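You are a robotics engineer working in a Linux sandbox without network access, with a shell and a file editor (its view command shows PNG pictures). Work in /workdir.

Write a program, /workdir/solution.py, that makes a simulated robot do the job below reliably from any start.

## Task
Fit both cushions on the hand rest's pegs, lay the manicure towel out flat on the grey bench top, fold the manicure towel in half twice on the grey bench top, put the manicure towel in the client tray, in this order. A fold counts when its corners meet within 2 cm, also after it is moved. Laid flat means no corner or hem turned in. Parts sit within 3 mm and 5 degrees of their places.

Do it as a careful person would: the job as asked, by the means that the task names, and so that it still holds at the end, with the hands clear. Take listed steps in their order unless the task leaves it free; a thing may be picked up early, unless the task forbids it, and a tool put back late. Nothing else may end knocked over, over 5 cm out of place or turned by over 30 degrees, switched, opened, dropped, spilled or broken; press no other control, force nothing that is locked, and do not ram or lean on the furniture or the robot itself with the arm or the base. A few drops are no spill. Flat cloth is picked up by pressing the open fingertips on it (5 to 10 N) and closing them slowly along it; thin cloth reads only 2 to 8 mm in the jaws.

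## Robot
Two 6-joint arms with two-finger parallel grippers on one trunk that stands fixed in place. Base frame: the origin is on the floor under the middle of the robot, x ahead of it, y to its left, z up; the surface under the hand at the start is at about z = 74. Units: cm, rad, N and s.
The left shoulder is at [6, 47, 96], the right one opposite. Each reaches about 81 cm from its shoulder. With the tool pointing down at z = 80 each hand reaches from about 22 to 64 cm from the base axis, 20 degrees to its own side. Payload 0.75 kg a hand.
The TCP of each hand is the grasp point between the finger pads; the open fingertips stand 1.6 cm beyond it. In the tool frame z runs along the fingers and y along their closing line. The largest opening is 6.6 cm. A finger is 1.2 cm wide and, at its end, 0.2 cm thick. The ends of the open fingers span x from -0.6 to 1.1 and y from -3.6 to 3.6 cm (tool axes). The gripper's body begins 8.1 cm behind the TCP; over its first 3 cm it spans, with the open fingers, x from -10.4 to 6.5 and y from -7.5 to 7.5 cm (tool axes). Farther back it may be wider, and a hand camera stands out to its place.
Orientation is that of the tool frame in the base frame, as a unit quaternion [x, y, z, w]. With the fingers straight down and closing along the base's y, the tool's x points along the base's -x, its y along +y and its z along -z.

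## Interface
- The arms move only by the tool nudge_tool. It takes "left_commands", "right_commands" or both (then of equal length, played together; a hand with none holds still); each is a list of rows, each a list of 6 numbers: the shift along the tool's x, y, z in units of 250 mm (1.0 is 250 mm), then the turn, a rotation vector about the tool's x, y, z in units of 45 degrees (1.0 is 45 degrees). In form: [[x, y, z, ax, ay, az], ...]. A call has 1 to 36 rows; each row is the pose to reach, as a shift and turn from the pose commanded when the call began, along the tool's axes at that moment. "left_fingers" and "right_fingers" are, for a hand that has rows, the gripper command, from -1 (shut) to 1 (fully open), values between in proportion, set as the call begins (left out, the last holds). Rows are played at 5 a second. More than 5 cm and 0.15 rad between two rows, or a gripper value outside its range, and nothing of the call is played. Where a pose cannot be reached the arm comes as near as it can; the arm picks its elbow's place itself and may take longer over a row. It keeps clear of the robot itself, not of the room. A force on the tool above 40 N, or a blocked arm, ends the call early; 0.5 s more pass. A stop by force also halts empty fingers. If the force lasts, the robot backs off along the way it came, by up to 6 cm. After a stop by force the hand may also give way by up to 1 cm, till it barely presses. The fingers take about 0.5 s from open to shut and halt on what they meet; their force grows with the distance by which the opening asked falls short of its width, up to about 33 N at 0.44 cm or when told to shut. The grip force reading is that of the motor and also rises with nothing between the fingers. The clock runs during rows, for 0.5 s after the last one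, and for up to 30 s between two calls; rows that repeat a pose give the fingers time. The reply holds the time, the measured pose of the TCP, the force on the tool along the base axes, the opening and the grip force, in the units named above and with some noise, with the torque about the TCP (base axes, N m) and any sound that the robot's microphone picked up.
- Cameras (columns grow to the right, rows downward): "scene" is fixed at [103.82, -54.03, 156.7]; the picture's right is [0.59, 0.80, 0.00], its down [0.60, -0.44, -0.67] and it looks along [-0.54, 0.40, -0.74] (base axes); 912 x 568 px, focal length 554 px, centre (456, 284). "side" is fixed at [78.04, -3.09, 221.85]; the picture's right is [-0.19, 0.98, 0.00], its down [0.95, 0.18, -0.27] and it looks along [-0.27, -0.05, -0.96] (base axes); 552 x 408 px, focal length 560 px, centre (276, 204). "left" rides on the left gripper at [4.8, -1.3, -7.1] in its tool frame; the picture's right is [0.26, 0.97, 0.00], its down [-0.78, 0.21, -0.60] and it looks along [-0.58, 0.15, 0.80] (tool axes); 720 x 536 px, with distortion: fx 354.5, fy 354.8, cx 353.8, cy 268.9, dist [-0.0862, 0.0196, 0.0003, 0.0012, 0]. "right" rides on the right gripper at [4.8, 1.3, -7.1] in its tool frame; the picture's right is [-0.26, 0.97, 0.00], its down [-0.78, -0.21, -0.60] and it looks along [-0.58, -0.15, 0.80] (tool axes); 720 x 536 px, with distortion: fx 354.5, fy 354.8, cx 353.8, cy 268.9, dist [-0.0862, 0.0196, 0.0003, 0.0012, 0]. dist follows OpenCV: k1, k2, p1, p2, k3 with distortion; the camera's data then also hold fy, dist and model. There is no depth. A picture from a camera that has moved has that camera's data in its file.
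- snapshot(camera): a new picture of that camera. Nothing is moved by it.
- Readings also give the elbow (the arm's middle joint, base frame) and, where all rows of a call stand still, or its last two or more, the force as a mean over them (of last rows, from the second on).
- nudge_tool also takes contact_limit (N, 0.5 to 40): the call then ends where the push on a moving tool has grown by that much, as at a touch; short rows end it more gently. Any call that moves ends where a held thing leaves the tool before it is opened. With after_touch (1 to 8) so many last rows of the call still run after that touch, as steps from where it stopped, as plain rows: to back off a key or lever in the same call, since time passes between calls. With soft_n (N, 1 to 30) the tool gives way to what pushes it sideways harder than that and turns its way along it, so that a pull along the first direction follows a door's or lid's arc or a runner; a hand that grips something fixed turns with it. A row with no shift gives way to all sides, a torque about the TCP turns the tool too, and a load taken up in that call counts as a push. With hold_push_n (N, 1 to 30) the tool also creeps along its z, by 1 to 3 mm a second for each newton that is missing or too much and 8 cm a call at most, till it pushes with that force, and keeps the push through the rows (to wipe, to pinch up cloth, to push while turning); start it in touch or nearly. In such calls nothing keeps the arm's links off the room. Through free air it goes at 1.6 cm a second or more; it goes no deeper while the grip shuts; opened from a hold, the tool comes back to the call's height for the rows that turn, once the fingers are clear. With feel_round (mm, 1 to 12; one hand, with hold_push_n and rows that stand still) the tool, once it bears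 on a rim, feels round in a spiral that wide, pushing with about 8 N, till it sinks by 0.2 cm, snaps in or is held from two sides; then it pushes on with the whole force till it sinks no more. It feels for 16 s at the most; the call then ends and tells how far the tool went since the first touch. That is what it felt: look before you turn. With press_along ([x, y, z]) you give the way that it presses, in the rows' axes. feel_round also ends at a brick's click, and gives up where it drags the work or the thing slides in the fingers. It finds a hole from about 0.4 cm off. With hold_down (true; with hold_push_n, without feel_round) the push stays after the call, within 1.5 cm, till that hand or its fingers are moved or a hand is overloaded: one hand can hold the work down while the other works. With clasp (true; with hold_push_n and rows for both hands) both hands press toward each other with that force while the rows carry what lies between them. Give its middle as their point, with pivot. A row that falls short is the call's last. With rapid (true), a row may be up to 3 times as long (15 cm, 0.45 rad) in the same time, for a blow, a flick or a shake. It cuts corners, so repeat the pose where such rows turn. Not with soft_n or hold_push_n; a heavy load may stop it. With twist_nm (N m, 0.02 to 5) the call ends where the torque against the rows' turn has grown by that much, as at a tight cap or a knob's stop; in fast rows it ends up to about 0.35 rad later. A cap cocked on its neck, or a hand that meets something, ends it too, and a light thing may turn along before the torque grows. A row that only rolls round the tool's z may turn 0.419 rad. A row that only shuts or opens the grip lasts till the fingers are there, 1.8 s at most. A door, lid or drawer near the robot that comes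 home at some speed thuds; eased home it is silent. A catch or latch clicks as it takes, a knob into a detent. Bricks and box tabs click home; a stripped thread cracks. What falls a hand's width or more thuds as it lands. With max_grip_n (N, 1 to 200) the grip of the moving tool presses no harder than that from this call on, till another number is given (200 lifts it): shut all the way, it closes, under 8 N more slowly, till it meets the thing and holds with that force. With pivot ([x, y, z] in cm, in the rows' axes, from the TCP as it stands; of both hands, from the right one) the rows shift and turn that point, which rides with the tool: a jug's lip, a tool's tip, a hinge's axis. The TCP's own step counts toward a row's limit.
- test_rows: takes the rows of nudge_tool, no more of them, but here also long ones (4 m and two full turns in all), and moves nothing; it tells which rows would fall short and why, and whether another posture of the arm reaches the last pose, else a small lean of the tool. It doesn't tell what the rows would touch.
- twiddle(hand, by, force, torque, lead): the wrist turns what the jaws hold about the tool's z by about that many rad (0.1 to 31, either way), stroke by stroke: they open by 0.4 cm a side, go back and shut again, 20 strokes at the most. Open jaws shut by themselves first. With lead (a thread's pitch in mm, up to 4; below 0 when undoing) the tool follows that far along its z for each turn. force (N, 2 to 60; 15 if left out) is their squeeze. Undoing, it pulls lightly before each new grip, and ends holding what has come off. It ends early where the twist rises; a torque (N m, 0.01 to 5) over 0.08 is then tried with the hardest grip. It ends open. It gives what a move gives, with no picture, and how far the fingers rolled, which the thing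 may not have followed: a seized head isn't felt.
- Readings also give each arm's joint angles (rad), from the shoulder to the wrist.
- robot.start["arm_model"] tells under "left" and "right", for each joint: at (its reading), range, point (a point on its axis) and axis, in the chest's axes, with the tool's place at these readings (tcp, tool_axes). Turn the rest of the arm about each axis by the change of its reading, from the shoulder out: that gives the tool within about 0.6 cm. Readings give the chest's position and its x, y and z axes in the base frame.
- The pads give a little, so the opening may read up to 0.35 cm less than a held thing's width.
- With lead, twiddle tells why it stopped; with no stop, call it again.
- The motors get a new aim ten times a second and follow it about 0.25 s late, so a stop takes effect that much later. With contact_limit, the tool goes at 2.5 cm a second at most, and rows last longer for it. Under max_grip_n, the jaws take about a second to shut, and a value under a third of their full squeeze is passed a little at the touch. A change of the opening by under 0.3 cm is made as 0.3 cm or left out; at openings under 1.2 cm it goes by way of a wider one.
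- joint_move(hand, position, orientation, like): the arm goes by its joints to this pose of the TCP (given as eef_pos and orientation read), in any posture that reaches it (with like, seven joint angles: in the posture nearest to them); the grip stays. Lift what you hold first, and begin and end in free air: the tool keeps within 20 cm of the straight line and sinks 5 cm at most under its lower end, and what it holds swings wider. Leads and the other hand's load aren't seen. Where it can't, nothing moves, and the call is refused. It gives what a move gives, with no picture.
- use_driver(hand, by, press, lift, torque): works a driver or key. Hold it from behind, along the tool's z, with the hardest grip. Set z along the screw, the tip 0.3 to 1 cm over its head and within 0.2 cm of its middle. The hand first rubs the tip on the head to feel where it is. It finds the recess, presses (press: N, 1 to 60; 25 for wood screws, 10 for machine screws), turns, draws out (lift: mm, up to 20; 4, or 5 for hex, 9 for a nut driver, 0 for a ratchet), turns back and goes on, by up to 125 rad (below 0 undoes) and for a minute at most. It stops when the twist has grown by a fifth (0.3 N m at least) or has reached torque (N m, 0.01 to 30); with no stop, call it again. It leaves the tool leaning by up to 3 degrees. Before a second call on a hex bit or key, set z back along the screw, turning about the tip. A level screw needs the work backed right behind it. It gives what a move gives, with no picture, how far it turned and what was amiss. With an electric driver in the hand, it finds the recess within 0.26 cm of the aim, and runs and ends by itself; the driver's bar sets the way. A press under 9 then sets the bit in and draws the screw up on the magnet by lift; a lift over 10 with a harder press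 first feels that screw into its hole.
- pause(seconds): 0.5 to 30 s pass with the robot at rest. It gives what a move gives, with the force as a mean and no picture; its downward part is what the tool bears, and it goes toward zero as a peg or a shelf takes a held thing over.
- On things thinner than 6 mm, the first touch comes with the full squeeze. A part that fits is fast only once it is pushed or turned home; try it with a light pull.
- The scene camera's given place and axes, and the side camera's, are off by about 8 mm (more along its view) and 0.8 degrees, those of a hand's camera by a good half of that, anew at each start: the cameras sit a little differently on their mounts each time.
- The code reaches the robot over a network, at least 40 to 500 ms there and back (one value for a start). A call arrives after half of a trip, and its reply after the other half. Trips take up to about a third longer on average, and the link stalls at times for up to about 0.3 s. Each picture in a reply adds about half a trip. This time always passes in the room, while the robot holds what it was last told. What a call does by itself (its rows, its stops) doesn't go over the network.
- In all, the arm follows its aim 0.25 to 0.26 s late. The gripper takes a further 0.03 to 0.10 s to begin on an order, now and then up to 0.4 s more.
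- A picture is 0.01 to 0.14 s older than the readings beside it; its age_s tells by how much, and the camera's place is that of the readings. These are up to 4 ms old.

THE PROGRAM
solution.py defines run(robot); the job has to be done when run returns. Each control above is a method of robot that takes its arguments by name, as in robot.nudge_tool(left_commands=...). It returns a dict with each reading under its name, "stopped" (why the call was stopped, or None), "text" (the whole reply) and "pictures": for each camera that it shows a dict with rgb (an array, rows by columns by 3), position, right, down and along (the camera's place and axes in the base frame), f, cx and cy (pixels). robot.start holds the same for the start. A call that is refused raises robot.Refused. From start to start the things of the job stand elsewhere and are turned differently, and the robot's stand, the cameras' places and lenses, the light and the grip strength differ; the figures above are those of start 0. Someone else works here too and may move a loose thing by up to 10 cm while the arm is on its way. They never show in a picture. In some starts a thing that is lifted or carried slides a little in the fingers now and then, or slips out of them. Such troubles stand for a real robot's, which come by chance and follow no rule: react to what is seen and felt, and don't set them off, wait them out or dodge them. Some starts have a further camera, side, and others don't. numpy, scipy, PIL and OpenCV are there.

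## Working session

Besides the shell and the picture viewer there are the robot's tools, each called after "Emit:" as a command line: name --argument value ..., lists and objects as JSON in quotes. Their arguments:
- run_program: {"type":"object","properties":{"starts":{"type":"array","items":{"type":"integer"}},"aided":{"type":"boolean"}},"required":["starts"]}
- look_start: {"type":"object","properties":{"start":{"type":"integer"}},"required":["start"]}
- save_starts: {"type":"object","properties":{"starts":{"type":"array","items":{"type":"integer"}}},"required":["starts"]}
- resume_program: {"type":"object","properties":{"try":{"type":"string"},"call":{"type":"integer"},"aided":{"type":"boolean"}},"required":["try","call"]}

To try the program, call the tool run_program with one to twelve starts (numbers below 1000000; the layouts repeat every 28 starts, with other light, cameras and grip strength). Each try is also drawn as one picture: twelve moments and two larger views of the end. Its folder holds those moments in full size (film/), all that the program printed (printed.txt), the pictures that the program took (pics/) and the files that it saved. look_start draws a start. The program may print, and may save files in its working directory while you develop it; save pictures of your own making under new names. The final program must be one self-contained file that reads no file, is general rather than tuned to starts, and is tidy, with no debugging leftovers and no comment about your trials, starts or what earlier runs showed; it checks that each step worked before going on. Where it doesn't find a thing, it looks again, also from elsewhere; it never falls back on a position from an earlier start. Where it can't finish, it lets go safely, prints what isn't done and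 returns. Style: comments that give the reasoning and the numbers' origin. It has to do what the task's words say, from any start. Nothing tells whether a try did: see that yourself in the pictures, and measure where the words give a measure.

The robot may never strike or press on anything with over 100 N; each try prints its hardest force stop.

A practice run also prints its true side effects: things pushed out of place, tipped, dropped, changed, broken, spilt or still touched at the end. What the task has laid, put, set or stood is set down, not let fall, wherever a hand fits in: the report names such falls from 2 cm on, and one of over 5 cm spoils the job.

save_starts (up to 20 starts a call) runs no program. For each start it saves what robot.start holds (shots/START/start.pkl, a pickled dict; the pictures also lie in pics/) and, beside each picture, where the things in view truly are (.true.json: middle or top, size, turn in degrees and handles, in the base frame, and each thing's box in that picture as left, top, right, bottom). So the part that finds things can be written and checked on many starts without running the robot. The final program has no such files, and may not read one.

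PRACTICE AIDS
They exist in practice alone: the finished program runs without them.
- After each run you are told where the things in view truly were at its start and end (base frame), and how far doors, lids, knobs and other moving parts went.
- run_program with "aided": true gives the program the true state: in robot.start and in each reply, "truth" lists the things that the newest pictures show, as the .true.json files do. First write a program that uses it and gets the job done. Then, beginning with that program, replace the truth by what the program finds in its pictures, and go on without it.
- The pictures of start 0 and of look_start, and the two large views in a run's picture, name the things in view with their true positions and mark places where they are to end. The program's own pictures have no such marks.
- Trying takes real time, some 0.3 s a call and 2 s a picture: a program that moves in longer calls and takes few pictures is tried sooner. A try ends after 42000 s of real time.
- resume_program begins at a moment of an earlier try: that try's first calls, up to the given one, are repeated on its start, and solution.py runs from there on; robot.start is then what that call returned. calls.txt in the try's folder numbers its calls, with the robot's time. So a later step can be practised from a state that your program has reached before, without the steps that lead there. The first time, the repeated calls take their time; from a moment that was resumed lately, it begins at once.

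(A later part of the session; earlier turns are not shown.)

View /workdir/v/a.png

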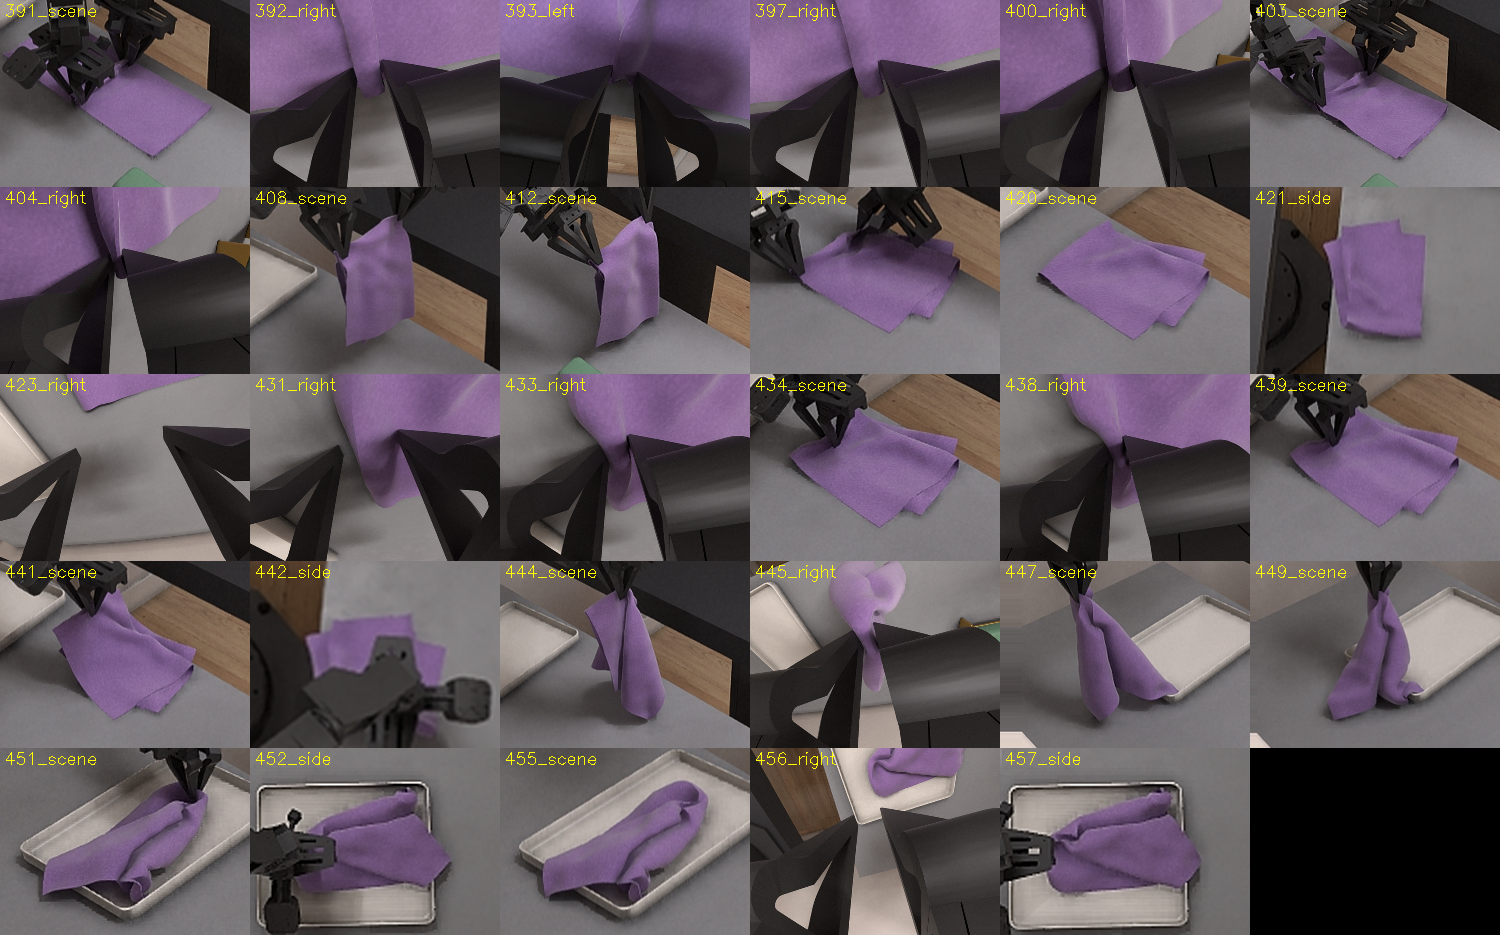

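```bash
cd /workdir; wc -l src/*.py dev/*.py; cat src/10_head.py src/20_geometry.py src/30_arm.py
```

```text
    32 src/10_head.py
   148 src/20_geometry.py
    79 src/30_arm.py
   185 src/40_vision.py
   238 src/50_rig.py
   157 src/60_survey.py
   256 src/70_cushions.py
   118 src/75_room.py
    82 src/80_towel.py
     1 dev/_blob.py
    16 dev/a1.py
    15 dev/a2.py
    24 dev/a3.py
    18 dev/a4.py
    15 dev/a5.py
     8 dev/a6.py
    25 dev/a7.py
    10 dev/a8.py
     9 dev/b1.py
    20 dev/b2.py
    15 dev/b3.py
    11 dev/c1.py
     6 dev/c2.py
    32 dev/col.py
    22 dev/e1.py
    23 dev/e2.py
    25 dev/e3.py
    17 dev/e4.py
    38 dev/err1.py
    38 dev/err2.py
    13 dev/fing.py
    37 dev/fing2.py
    25 dev/fitrest0.py
    65 dev/h.py
    23 dev/kin.py
    45 dev/ld.py
    64 dev/lib0.py
    37 dev/mock.py
    15 dev/mont.py
    34 dev/ov.py
     1 dev/p.py
    17 dev/sq.py
     6 dev/t1.py
    23 dev/t10.py
     4 dev/t11.py
    11 dev/t12.py
    10 dev/t13.py
    15 dev/t14.py
    21 dev/t15.py
    62 dev/t16.py
    72 dev/t17.py
    57 dev/t18.py
    60 dev/t19.py
    39 dev/t2.py
    24 dev/t20.py
    40 dev/t21.py
    16 dev/t22.py
     7 dev/t23.py
    20 dev/t3.py
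     8 dev/t4.py
    12 dev/t5.py
    25 dev/t6.py
     2 dev/t7.py
    32 dev/t7a.py
     9 dev/t8.py
    13 dev/t9.py
    11 dev/t_spot.py
    25 dev/vis0.py
    60 dev/vis1.py
    62 dev/x.py
    89 dev/y.py
   149 dev/z.py
  3043 total
"""Fit two cushions on a hand rest, spread a towel, fold it twice and put it in the tray.

Units are cm, rad and N unless a name says degrees; all places are in the base frame.
"""
from collections import namedtuple
from itertools import chain

import cv2
import numpy as np
from scipy.ndimage import gaussian_filter1d, map_coordinates
from scipy.spatial.transform import Rotation

HANDS = ("left", "right")
BENCH_Z = 74.0          # given height of the work surface
MAX_OPENING = 6.6       # given
TIP = np.array([0.35, 0.0, 1.6])    # the middle between the fingertips, in the tool frame

# Sizes of the things, measured in close pictures of them.
REST_HALF = (9.0, 3.2)  # half length and half width over the legs
PLATE_TOP = 5.0         # the plate's height over the bench
PEG_HEIGHT = 1.2
SEAT_OFFSET = 4.5       # from the rest's middle to the middle of each pair of pegs
CUSHION = (8.6, 5.2, 3.6)
TOWEL_LONG, TOWEL_SHORT = 36.0, 26.0
TRAY_HALF = (11.0, 14.0)
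TRAY_RIM, TRAY_FLOOR = 2.2, 0.4


class Failed(Exception):
    """A step did not work; the text says what was seen."""


# ---------------------------------------------------------------- geometry

UP = np.array([0.0, 0.0, 1.0])


class Pose(namedtuple("Pose", "p R")):
    """A place and a rotation matrix."""

    def __matmul__(self, other):
        return Pose(self.p + self.R @ other.p, self.R @ other.R)

    def inverse(self):
        return Pose(-self.R.T @ self.p, self.R.T)

    def apply(self, points):
        return np.asarray(points, float) @ self.R.T + self.p

    def shifted(self, by):
        return Pose(self.p + by, self.R)

    def towards(self, other, share):
        turn = rotvec(self.R.T @ other.R)
        return Pose(self.p + share * (other.p - self.p), self.R @ rotation(share * turn))


def rotation(vector):
    return cv2.Rodrigues(np.asarray(vector, float))[0]


def rotvec(matrix):
    return Rotation.from_matrix(matrix).as_rotvec()


def about_y(angle):
    c, s = np.cos(angle), np.sin(angle)
    return np.array([[c, 0, s], [0, 1, 0], [-s, 0, c]])


def about_z(angle):
    c, s = np.cos(angle), np.sin(angle)
    return np.array([[c, -s, 0], [s, c, 0], [0, 0, 1]])


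def small_pose(six):
    """The pose given by a shift and a rotation vector."""
    return Pose(np.asarray(six[:3], float), rotation(six[3:]))


def flat_pose(place, z=BENCH_Z):
    """The pose of a thing that stands at (x, y, yaw)."""
    return Pose(np.array([place[0], place[1], z]), about_z(place[2]))


def tool_axes(heading, lean=0.0):
    """Fingers down, then leaning by `lean` toward `heading`, the way the hand camera looks.

    The closing line stays level, so both fingertips meet a level surface together.
    """
    return about_z(heading) @ about_y(np.pi - lean)


def tip_pose(point, axes):
    """The TCP pose that puts the middle between the fingertips at a point."""
    return Pose(np.asarray(point, float) - axes @ TIP, axes)


def at_height(xy, height):
    return np.array([xy[0], xy[1], BENCH_Z + height])


def norm(vector):
    return np.linalg.norm(vector, axis=-1)


def unit(vector):
    return vector / np.maximum(norm(vector), 1e-9)[..., None]


def direction(angle):
    return np.array([np.cos(angle), np.sin(angle)])


def angle_of(vector):
    return np.arctan2(vector[1], vector[0])


def wrap(angle, period=2 * np.pi):
    return (angle + period / 2) % period - period / 2


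def grid(*axes):
    return np.stack(np.meshgrid(*axes, indexing="ij"), -1).reshape(-1, len(axes)).astype(float)


def box_distance(points, half):
    """Signed distance of points from a box round the origin."""
    beyond = np.abs(points) - half
    return norm(np.maximum(beyond, 0)) + np.minimum(beyond.max(-1), 0)


def hull_distance(corners, points):
    """Signed distance of 2-D points from the convex hull of some corners."""
    hull = corners[cv2.convexHull(corners.astype(np.float32), returnPoints=False)[:, 0]]
    edges = np.roll(hull, -1, 0) - hull
    normals = unit(np.c_[edges[:, 1], -edges[:, 0]])
    return (points @ normals.T - (hull * normals).sum(1)).max(1)


def robust_fit(groups, values, priors, scales, rounds=6):
    """Gauss-Newton fit with Cauchy weights; changes the blocks named in `priors`.

    groups: (names, function) pairs, the function giving residuals for `values`.
    priors: name -> (mean, spread).  scales: the residual sizes still trusted, coarse to fine.
    """
    span, size = {}, 0
    for name in priors:
        span[name] = slice(size, size + len(values[name]))
        size += len(values[name])
    mean = np.concatenate([np.broadcast_to(priors[n][0], len(values[n])) for n in priors])
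    spread = np.concatenate([np.broadcast_to(priors[n][1], len(values[n])) for n in priors])
    for scale in scales:
        for _ in range(rounds):
            now = np.concatenate([values[n] for n in priors])
            normal, slope = np.diag(spread ** -2.0), (now - mean) / spread ** 2
            for names, function in groups:
                misfit = function(values, scale)
                columns, jacobian = [], []
                for name in (n for n in names if n in span):
                    for k in range(len(values[name])):
                        nudged = values[name].copy()
                        nudged[k] += 1e-5
                        change = (function({**values, name: nudged}, scale) - misfit) / 1e-5
                        jacobian.append(np.where(np.abs(change) < 1e4, change, 0))
                        columns.append(span[name].start + k)
                if not columns or not len(misfit):
                    continue
                # Points of one outline share their errors: it counts as 20 points at most.
                weight = min(1, 20 / len(misfit)) / (scale ** 2 + misfit ** 2)
                jacobian = np.array(jacobian)
                normal[np.ix_(columns, columns)] += (jacobian * weight) @ jacobian.T
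                slope[columns] += (jacobian * weight) @ misfit
            step = -np.linalg.solve(normal, slope)
            for name in priors:
                values[name] = values[name] + step[span[name]]
            if step @ normal @ step < 0.01:
                break


# ---------------------------------------------------------------- the arms

# How far each joint (waist to wrist roll) stays behind its command, a little under the dead
# band that the joint readings show, so that making up for it does not overshoot.
FRICTION = np.array([0.0025, 0.016, 0.004, 0.002, 0.003, 0.002])
ROW_SHIFT, ROW_TURN = 3.2, 0.10     # the limits of 5 cm and 0.15 rad, less room for FRICTION
MAX_ROWS = 36


class Arm:
    """Closed-form kinematics of one arm, and the state of its command."""

    def __init__(self, name, start):
        self.name = name
        model = start["arm_model"][name]
        points = np.array(model["point"])
        self.shoulder = points[1] + start["chest position"]
        upper = points[3] - points[1]
        self.upper, self.fore = norm(upper), norm(points[5] - points[3])
        self.hand = norm(model["tcp"] - points[5])
        self.bend = np.arctan2(norm(upper[:2]), upper[2]) - model["at"][1]
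        self.limits = np.delete(np.array(model["range"]), 2, axis=0)
        self.update(start)
        self.mount = self.read.inverse() @ camera_pose(start["pictures"][name])
        self.aim = self.joints(self.read)   # the joint readings last asked for
        self.lag = np.zeros(6)              # what the command adds to them against friction
        self.pressing = False               # True while something keeps the tool from its aim

    def update(self, reply):
        self.read = Pose(np.array(reply[self.name + "_eef_pos"]),
                         Rotation.from_quat(reply[self.name + "_orientation"]).as_matrix())
        self.opening = reply[self.name + "_opening"]
        self.force = np.array(reply[self.name + "_wrist_force"])

    def links(self, q):
        """Elbow, wrist and tool pose at joint angles q."""
        plane = about_z(q[0])
        elbow = self.shoulder + self.upper * plane @ about_y(q[1] + self.bend)[:, 2]
        forearm = plane @ about_y(q[1] + q[2])
        wrist = elbow + self.fore * forearm[:, 2]
        axes = forearm @ about_z(q[3]) @ about_y(q[4]) @ about_z(q[5])
        return elbow, wrist, Pose(wrist + self.hand * axes[:, 2], axes)

    def pose_at(self, q):
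        return self.links(q)[2]

    def joints(self, pose):
        """Joint angles for a pose, elbow up; the arm is stretched toward one out of reach."""
        to_wrist = pose.p - self.hand * pose.R[:, 2] - self.shoulder
        span = min(norm(to_wrist), self.upper + self.fore - 1e-6)
        slope = np.arctan2(norm(to_wrist[:2]), to_wrist[2])
        spread = (self.upper ** 2 - self.fore ** 2) / span
        upper = slope - np.arccos(np.clip((span + spread) / (2 * self.upper), -1, 1))
        fore = slope + np.arccos(np.clip((span - spread) / (2 * self.fore), -1, 1))
        waist, shoulder = angle_of(to_wrist), upper - self.bend
        wrist = (about_z(waist) @ about_y(fore)).T @ pose.R
        return np.array([waist, shoulder, fore - shoulder, angle_of(wrist[:2, 2]),
                         np.arccos(np.clip(wrist[2, 2], -1, 1)),
                         np.arctan2(wrist[2, 1], -wrist[2, 0])])

    def joint_errors(self, q, errors):
        """True minus read joint angles: six offsets, and sag of shoulder and elbow."""
        reach = np.sin(q[1] + self.bend) * self.upper + np.sin(q[1] + q[2]) * self.fore
        return errors[:6] + np.array([0, errors[6], errors[7], 0, 0, 0]) * (reach - 50) / 50

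    def true_pose(self, read, errors):
        q = self.joints(read)
        return self.pose_at(q + self.joint_errors(q, errors))

    def ease(self, pose):
        """How comfortably the arm holds a pose: below 0 it cannot, from 1 on with room to spare."""
        q = self.joints(pose)
        stretch = self.upper + self.fore - norm(pose.p - self.hand * pose.R[:, 2] - self.shoulder)
        room = np.minimum(q - self.limits[:, 0], self.limits[:, 1] - q).min()
        # Near a straight wrist (q[4] = 0) the forearm would have to spin, so that is kept off.
        return min((stretch - 1.0) / 3.0, (room - 0.15) / 0.2, (q[4] - 0.2) / 0.3,
                   (1.9 - abs(q[3])) / 0.6)
```

```bash
cd /workdir; cat src/40_vision.py src/50_rig.py
```

```text
# ---------------------------------------------------------------- pictures

# A colour's excess over grey as a weighted sum of red, green and blue.  It is linear, so
# its half-way point across a blurred edge is the edge itself.
TINTS = {"cushion": (-0.6, 1.0, -0.4), "brass": (0.5, 0.5, -1.0), "towel": (0.4, -1.0, 0.6)}
DARK = 58       # fingers and deep shadows stay under this brightness; the bench is over 100
WORK_AREA = grid(np.arange(36, 70), np.arange(-60, 40), [BENCH_Z])  # mostly bare bench


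def camera_pose(picture):
    axes = np.array([picture["right"], picture["down"], picture["along"]]).T
    return Pose(np.array(picture["position"], float), Rotation.from_matrix(axes).as_matrix())


class View:
    """One picture with its lens, its pose and its colours balanced on the grey bench."""

    def __init__(self, camera, picture, grey=None):
        self.camera = camera
        self.given = self.pose = camera_pose(picture)
        self.focal = np.array([picture["f"], picture.get("fy", picture["f"])])
        self.centre = np.array([picture["cx"], picture["cy"]])
        self.dist = np.array(picture.get("dist", np.zeros(5)), float)
        rgb = np.asarray(picture["rgb"], np.float32)
        self.size = np.array(rgb.shape[1::-1])
        self.grey = self.bench_colour(rgb) if grey is None else grey
        self.rgb = rgb / self.grey
        smooth = cv2.GaussianBlur(self.rgb, (0, 0), 1.0)
        self.brightness = smooth.mean(-1)
        # Log ratios to green do not change with shade; the 6 calms the noise in the dark.
        logs = np.log(smooth + 6)
        self.red, self.blue = logs[..., 0] - logs[..., 1], logs[..., 2] - logs[..., 1]
        self.fingers = np.zeros(self.brightness.shape, np.uint8)

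    def mark_fingers(self, tool, opening):
        """Note where the camera's own fingers show, with a margin."""
        for sign in (-1, 1):
            finger = np.r_[grid([-0.3, 1.0], [-0.1, 0.3], [1.7]), grid([-2.5, 2.3], [0.2, 3.0], [-4.5])]
            pixels = self.pixels(tool.apply((finger + [0, opening / 2, 0]) * [1, sign, 1]))[0]
            cv2.fillConvexPoly(self.fingers, cv2.convexHull(pixels.astype(np.int32)), 1)

    def bench_colour(self, rgb):
        pixels, seen = self.pixels(WORK_AREA)
        u, v = pixels[seen].round().astype(int).T
        colours = cv2.GaussianBlur(rgb, (0, 0), 1.5)[v, u]
        colours = colours[colours.mean(1) > DARK]
        if len(colours) < 100:
            return np.ones(3, np.float32)
        return np.median(colours / colours.mean(1, keepdims=True), 0)

    def distort(self, ideal):
        k1, k2, p1, p2, k3 = self.dist
        x, y = ideal[..., 0], ideal[..., 1]
        r2 = np.minimum(x * x + y * y, 4)
        gain = 1 + r2 * (k1 + r2 * (k2 + r2 * k3))
        return np.stack([x * gain + 2 * p1 * x * y + p2 * (r2 + 2 * x * x),
                         y * gain + p1 * (r2 + 2 * y * y) + 2 * p2 * x * y], -1)

    def ideal(self, pixels):
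        """Pixels as x/z and y/z of their rays, free of distortion."""
        seen = (np.asarray(pixels, float) - self.centre) / self.focal
        ideal = seen.copy()
        for _ in range(8):
            ideal += seen - self.distort(ideal)
        return ideal

    def pixels(self, points):
        """Where points show, and whether that is inside the picture."""
        local = self.pose.inverse().apply(points)
        pixels = self.distort(local[..., :2] / np.maximum(local[..., 2:], 1e-3))
        pixels = pixels * self.focal + self.centre
        return pixels, (local[..., 2] > 0) & ((pixels >= 1) & (pixels < self.size - 2)).all(-1)

    def rays(self, pixels):
        ideal = self.ideal(pixels)
        return np.concatenate([ideal, np.ones_like(ideal[..., :1])], -1) @ self.pose.R.T

    def on_plane(self, pixels, height):
        """x and y of what pixels show, if it lies at a height over the bench."""
        rays = self.rays(pixels)
        drop = (BENCH_Z + height - self.pose.p[2]) / np.minimum(rays[..., 2:], -1e-3)
        return (self.pose.p + rays * drop)[..., :2]

    def mask(self, kind):
        """Pixels of one material; the bounds lie about half way from grey to its colour.

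        As (red, blue) the towel is near (0.2, 0.33), a cushion (-0.29, -0.18), brass
        (0.25, -0.72) and the wooden floor (0.16, -0.26).
        """
        if kind == "towel":
            found = (self.red + self.blue > 0.22) & (self.blue > 0.1)
            found &= (self.fingers == 0) | (self.brightness > DARK)     # the fingers mirror it
        elif kind == "cushion":
            found = (self.red < -0.08) & (self.blue < -0.03) & (self.red + self.blue < -0.16)
            found &= self.red < 0.6 * self.blue
        else:
            found = self.blue + 0.6 * self.red < -0.27
        return cv2.morphologyEx(found.astype(np.uint8), cv2.MORPH_OPEN, np.ones((3, 3), np.uint8))

    def contours(self, kind):
        found = cv2.findContours(self.mask(kind), cv2.RETR_EXTERNAL, cv2.CHAIN_APPROX_NONE)[0]
        return [c[:, 0].astype(float) for c in found if len(c) >= 30]

    def outline(self, kind, contour):
        """A contour moved onto the colour edge, and which of its points are true edges.

        Points next to a finger, a deep shadow or the picture's border are not.
        """
        tint = cv2.GaussianBlur(self.rgb @ np.float32(TINTS[kind]), (0, 0), 0.7)
        points, outward = snap_to_edge(contour, tint)
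        true = sample(self.brightness, points + 5 * outward) > DARK
        return points, true & ((contour > 4) & (contour < self.size - 5)).all(1)

    def edge_points(self, kind, contours, hiding=None):
        """Up to about 200 true edge points of some contours, in ideal coordinates.

        Points next to a material that may be hiding this one are left out.
        """
        outlines = [self.outline(kind, contour) for contour in contours]
        points = np.concatenate([np.zeros((0, 2))] + [p[true] for p, true in outlines])
        if hiding:
            points = points[sample(cv2.dilate(self.mask(hiding), np.ones((17, 17))), points) == 0]
        return self.ideal(points[::1 + len(points) // 200])


def sample(image, pixels):
    return map_coordinates(image, [pixels[..., 1], pixels[..., 0]], order=1, mode="nearest")


def snap_to_edge(contour, image):
    """Contour points moved to where the image falls off outward, and that outward direction."""
    points = gaussian_filter1d(contour, 1.5, axis=0, mode="wrap")
    along = unit(np.roll(points, -2, 0) - np.roll(points, 2, 0))
    outward = np.c_[-along[:, 1], along[:, 0]]
    steps = np.arange(-5, 5.1, 0.5)
    middles = (steps[1:] + steps[:-1]) / 2
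    profile = sample(image, points[:, None] + steps[:, None] * outward[:, None])
    fall = np.maximum(-np.diff(profile), 0) * np.exp(-(middles / 4) ** 2)
    fall = np.maximum(fall - 0.4 * fall.max(1, keepdims=True), 0)
    offset = (fall * middles).sum(1) / (fall.sum(1) + 1e-9)
    return points + offset[:, None] * outward, outward


def fingertip_shape():
    """The last 3.6 cm of both open fingers in the tool frame, as fitted to their outline."""
    return [np.r_[grid([-0.14, 0.86], side * (MAX_OPENING / 2 + np.array([0, 0.18])), [1.6]),
                  grid([-1.37, 1.58], side * (MAX_OPENING / 2 + np.array([0.33, 1.72])), [-2.0])]
            for side in (-1, 1)]


def rest_shape():
    """Plate and legs as boxes; the legs stand 3 mm lower than the plate, on 1 mm of felt."""
    length, width = REST_HALF
    legs = [grid([end * (length - 0.55), end * length], [-width, width], [0.1, PLATE_TOP - 0.3])
            for end in (-1, 1)]
    return [grid([-length, length], [-2.66, 2.66], [PLATE_TOP - 0.45, PLATE_TOP])] + legs


def cushion_shape():
    """A box with rounded corners and a domed top, as fitted to its outline."""
    half, height, corner, top, foot = np.array([4.27, 2.56]), 3.86, 0.92, 1.44, 0.26
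    quarter = np.linspace(0, np.pi / 2, 5)
    rings = [(top * (1 - np.cos(a)), height - top * (1 - np.sin(a))) for a in quarter]
    rings += [(0, foot), (foot, 0)]
    points = [np.r_[sign * (half - corner + (corner - inset) * direction(a)), z]
              for inset, z in rings for a in quarter for sign in grid([-1, 1], [-1, 1])]
    return [np.array(points)]


FINGERTIP_SHAPE, REST_SHAPE, CUSHION_SHAPE = fingertip_shape(), rest_shape(), cushion_shape()


def outline_misfit(shape, in_camera, points, scale):
    """Distances, in hand-camera pixels, of edge points from the outline of convex parts."""
    distances = []
    for part in shape:
        local = in_camera.apply(part)
        distances.append(hull_distance(local[:, :2] / np.maximum(local[:, 2:], 0.5), points))
    distances = 355 * np.array(distances)
    if scale > 2:
        return distances.min(0)
    # Close to the fit any part's edge will do: a leg's face can mirror the bench and vanish.
    return distances[np.abs(distances).argmin(0), np.arange(len(points))]


# ---------------------------------------------------------------- moving and looking

# Spreads of what the readings get wrong.  The tool lies 2 to 6 degrees off, mostly through
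# the wrist's joints; the cameras' figures are the given ones.
JOINT_PRIOR = (np.radians([0, 0, 0, 0, 0, 0, 0.7, 0]),
               np.radians([1.2, 0.8, 1.0, 2.5, 2.0, 1.7, 0.6, 0.6]))
HAND_CAMERA_PRIOR = (0, np.array([0.25, 0.25, 0.45, 0.005, 0.005, 0.005]))
FIXED_CAMERA_PRIOR = (0, np.array([0.5, 0.5, 0.9, 0.009, 0.009, 0.009]))
PLACE_PRIOR = np.array([5.0, 5.0, 0.5])
SCALES = (25, 9, 4, 2, 1)   # pixels of misfit still trusted, from coarse to fine


class Rig:
    """The robot in true poses: readings and cameras corrected by what the pictures show."""

    def __init__(self, robot):
        self.robot = robot
        self.arms = {hand: Arm(hand, robot.start) for hand in HANDS}
        self.fixed_cameras = [c for c in robot.start["pictures"] if c not in HANDS]
        self.priors, self.sightings, self.greys = {}, [], {}
        for hand in HANDS:
            self.priors[hand + " joints"] = JOINT_PRIOR
            self.priors[hand] = HAND_CAMERA_PRIOR
        self.priors.update({camera: FIXED_CAMERA_PRIOR for camera in self.fixed_cameras})
        self.values = {name: mean + 0 * spread for name, (mean, spread) in self.priors.items()}
        self.first_views = [self.view(*item) for item in robot.start["pictures"].items()]

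    # -- cameras

    def camera_at(self, view):
        """The names of the values that a view's true pose depends on, and that function."""
        name, given = view.camera, view.given
        if name not in HANDS:
            return [name], lambda values: given @ small_pose(values[name])
        arm = self.arms[name]
        q = arm.joints(given @ arm.mount.inverse())

        def pose(values):
            tool = arm.pose_at(q + arm.joint_errors(q, values[name + " joints"]))
            return tool @ arm.mount @ small_pose(values[name])
        return [name, name + " joints"], pose

    def place_view(self, view):
        view.pose = self.camera_at(view)[1](self.values)
        return view

    def view(self, camera, picture):
        view = View(camera, picture, self.greys.get(camera))
        self.greys[camera] = view.grey
        self.place_view(view)
        if camera in HANDS:
            view.mark_fingers(self.pose(camera), self.arms[camera].opening)
        return view

    def look(self, camera):
        return self.view(camera, self.robot.snapshot(camera=camera)["pictures"][camera])

    def add_thing(self, name, place):
        self.values[name] = np.array(place, float)
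        self.priors[name] = (self.values[name].copy(), PLACE_PRIOR)

    def sighting(self, view, name, shape, points):
        """The fit's term for edge points of a thing that stands on the bench."""
        names, camera = self.camera_at(view)
        whole, outermost = [np.concatenate(shape)], points[hull_distance(points, points) > -0.005]

        def misfit(values, scale):
            in_camera = camera(values).inverse() @ flat_pose(values[name])
            if scale > 8:   # far from the fit, a part's inner edge would mislead it
                return outline_misfit(whole, in_camera, outermost, scale)
            return outline_misfit(shape, in_camera, points, scale)
        return names + [name], misfit

    def refit(self, scales=SCALES):
        robust_fit(self.sightings, self.values, self.priors, scales)

    # -- poses

    def pose(self, hand):
        arm = self.arms[hand]
        return arm.true_pose(arm.read, self.values[hand + " joints"])

    def tips(self, hand):
        return self.pose(hand).apply(TIP)

    def aim(self, hand):
        """Where a hand's next move begins: where it is, or where it presses toward."""
        arm = self.arms[hand]
        read = arm.pose_at(arm.aim) if arm.pressing else arm.read
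        return arm.true_pose(read, self.values[hand + " joints"])

    def gaze(self, hand, target, heading, lean, distance):
        """The tool pose whose camera sees a point in the gap between the open fingers."""
        axes, mount = tool_axes(heading, lean), self.arms[hand].mount
        return Pose(target - axes @ (mount.p + distance * mount.R[:, 2]), axes)

    # -- moves

    def play(self, paths, grips=None, pressing=False, **options):
        """Follow equally long lists of true poses; False if a force stopped it."""
        length = len(next(iter(paths.values())))
        for first in range(0, length, MAX_ROWS):
            call = {hand + "_commands": self.rows(hand, path[first:first + MAX_ROWS])
                    for hand, path in paths.items()}
            reply = self.send(call, grips if first == 0 else None, options)
            if reply["stopped"]:
                return False
            for hand in paths:
                self.arms[hand].pressing = pressing
        return True

    def rows(self, hand, path):
        """Rows for true poses, each joint led by its friction in the way that it turns."""
        arm, errors = self.arms[hand], self.values[hand + " joints"]
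        if not arm.pressing:
            arm.aim = arm.joints(arm.read)
        to_rows = arm.pose_at(arm.aim + arm.lag).inverse()
        rows = []
        for pose in path:
            q = arm.joints(pose)
            q = q - arm.joint_errors(q, errors)
            arm.lag = np.clip(arm.lag + 8 * (q - arm.aim), -FRICTION, FRICTION)
            arm.aim = q
            step = to_rows @ arm.pose_at(q + arm.lag)
            rows.append(np.r_[step.p / 25, rotvec(step.R) / (np.pi / 4)].tolist())
        return rows

    def send(self, call, grips, options):
        for hand, opening in (grips or {}).items():
            call[hand + "_fingers"] = float(np.clip(2 * opening / MAX_OPENING - 1, -1, 1))
        try:
            reply = self.robot.nudge_tool(**call, **options)
        except self.robot.Refused as refusal:
            raise Failed(f"a move was refused: {refusal}") from refusal
        for arm in self.arms.values():
            arm.update(reply)
            if reply["stopped"] and arm.name + "_commands" in call:
                # A stop sets the command to where the tool is.
                arm.pressing, arm.lag = False, np.zeros(6)
        return reply

    def hold(self, hands, rows, grips=None, **options):
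        """Keep the command as it is for some rows, to let fingers or cloth come to rest."""
        return self.send({hand + "_commands": [[0.0] * 6] * rows for hand in hands}, grips, options)

    def grip(self, hand, opening, **options):
        self.hold([hand], 2, {hand: opening}, **options)

    def paths(self, routes, speed):
        """Rows along each hand's list of poses, in step, starting and ending gently."""
        routes = {hand: [self.aim(hand)] + list(route) for hand, route in routes.items()}
        legs = np.max([[max(norm(b.p - a.p) / min(speed, ROW_SHIFT),
                            norm(rotvec(a.R.T @ b.R)) / ROW_TURN, 1e-3)
                        for a, b in zip(route, route[1:])] for route in routes.values()], axis=0)
        ends = np.r_[0, np.cumsum(legs)]
        count = int(np.ceil(ends[-1])) + 2 * (ends[-1] > 2)
        pace = np.minimum(np.minimum(np.arange(1, count + 1), np.arange(count, 0, -1)) / 3, 1)
        marks = np.interp(ends[-1] * np.cumsum(pace) / pace.sum(), ends, np.arange(len(ends)))
        index = np.minimum(marks.astype(int), len(legs) - 1)
        return {hand: [route[i].towards(route[i + 1], mark - i) for i, mark in zip(index, marks)]
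                for hand, route in routes.items()}

    def follow(self, routes, speed=ROW_SHIFT, **options):
        """Straight lines through lists of poses, at `speed` cm a row."""
        if not self.play(self.paths(routes, speed), **options):
            raise Failed("a move was stopped by a force")

    def move(self, hand, *poses, **options):
        self.follow({hand: poses}, **options)

    def travel(self, goals, **options):
        """Through free air, turning the way that the joints' ranges allow."""
        routes = {}
        for hand, goal in goals.items():
            arm, start = self.arms[hand], self.aim(hand)
            q0, q1 = arm.joints(start), arm.joints(goal)
            routes[hand] = []
            for share in np.linspace(0, 1, 7)[1:]:
                by_joints = arm.pose_at(q0 + share * (q1 - q0))
                straight = Pose(start.p + share * (goal.p - start.p), by_joints.R)
                routes[hand].append(straight if arm.ease(straight) > 0 else by_joints)
        self.follow(routes, **options)

    def settle(self, hand, pose, within=0.1):
        """Go to a pose in free air and take out what friction leaves of the way.

        The height may be three times as far off: the shoulder has the most friction.
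        """
        for _ in range(6):
            if norm((self.pose(hand).p - pose.p) / [1, 1, 3]) < within:
                return
            self.move(hand, pose, speed=1.5)

    def rise(self, hands, height, **options):
        """Straight up until the fingertips are at least this high over the bench."""
        lifts = {hand: BENCH_Z + height - self.aim(hand).apply(TIP)[2] for hand in hands}
        routes = {hand: [self.aim(hand).shifted(lift * UP)]
                  for hand, lift in lifts.items() if lift > 0.3}
        if routes:
            self.follow(routes, **options)

    def park(self, hands=HANDS):
        """Out of the way on the hand's own side, open, above everything on the bench."""
        self.rise(hands, 14)
        self.travel({hand: tip_pose([30, 36 * side(hand), BENCH_Z + 24], tool_axes(0))
                     for hand in hands}, grips={hand: MAX_OPENING for hand in hands})


def side(hand):
    return 1 if hand == "left" else -1


def other(hand):
    return "right" if hand == "left" else "left"


def bearing(rig, hand, point):
    """The heading from a hand's shoulder to a point."""
    return angle_of(np.asarray(point)[:2] - rig.arms[hand].shoulder[:2])


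def hand_points(opening):
    """Points on the fingers and on the underside of the gripper's body (given), tool frame."""
    points = [grid(np.linspace(-10.4, 6.5, 8), np.linspace(-7.5, 7.5, 7), [-8.1])]
    for z in np.linspace(1.6, -6.5, 7):
        back = 1.6 - z      # the taper of the fingertips, carried on
        outer = opening / 2 + 0.18 + 0.43 * back
        points.append(grid([-0.14 - 0.34 * back, 0.86 + 0.2 * back], [-outer, outer], [z]))
    return np.concatenate(points)


def clearance(pose, opening, obstacles):
    """The least distance from a hand to boxes, each given by its place, half sizes and height."""
    points = pose.apply(hand_points(opening))
    return min([10.0] + [box_distance(flat_pose(place).inverse().apply(points), [*half, height]).min()
                         for place, half, height in obstacles])
```

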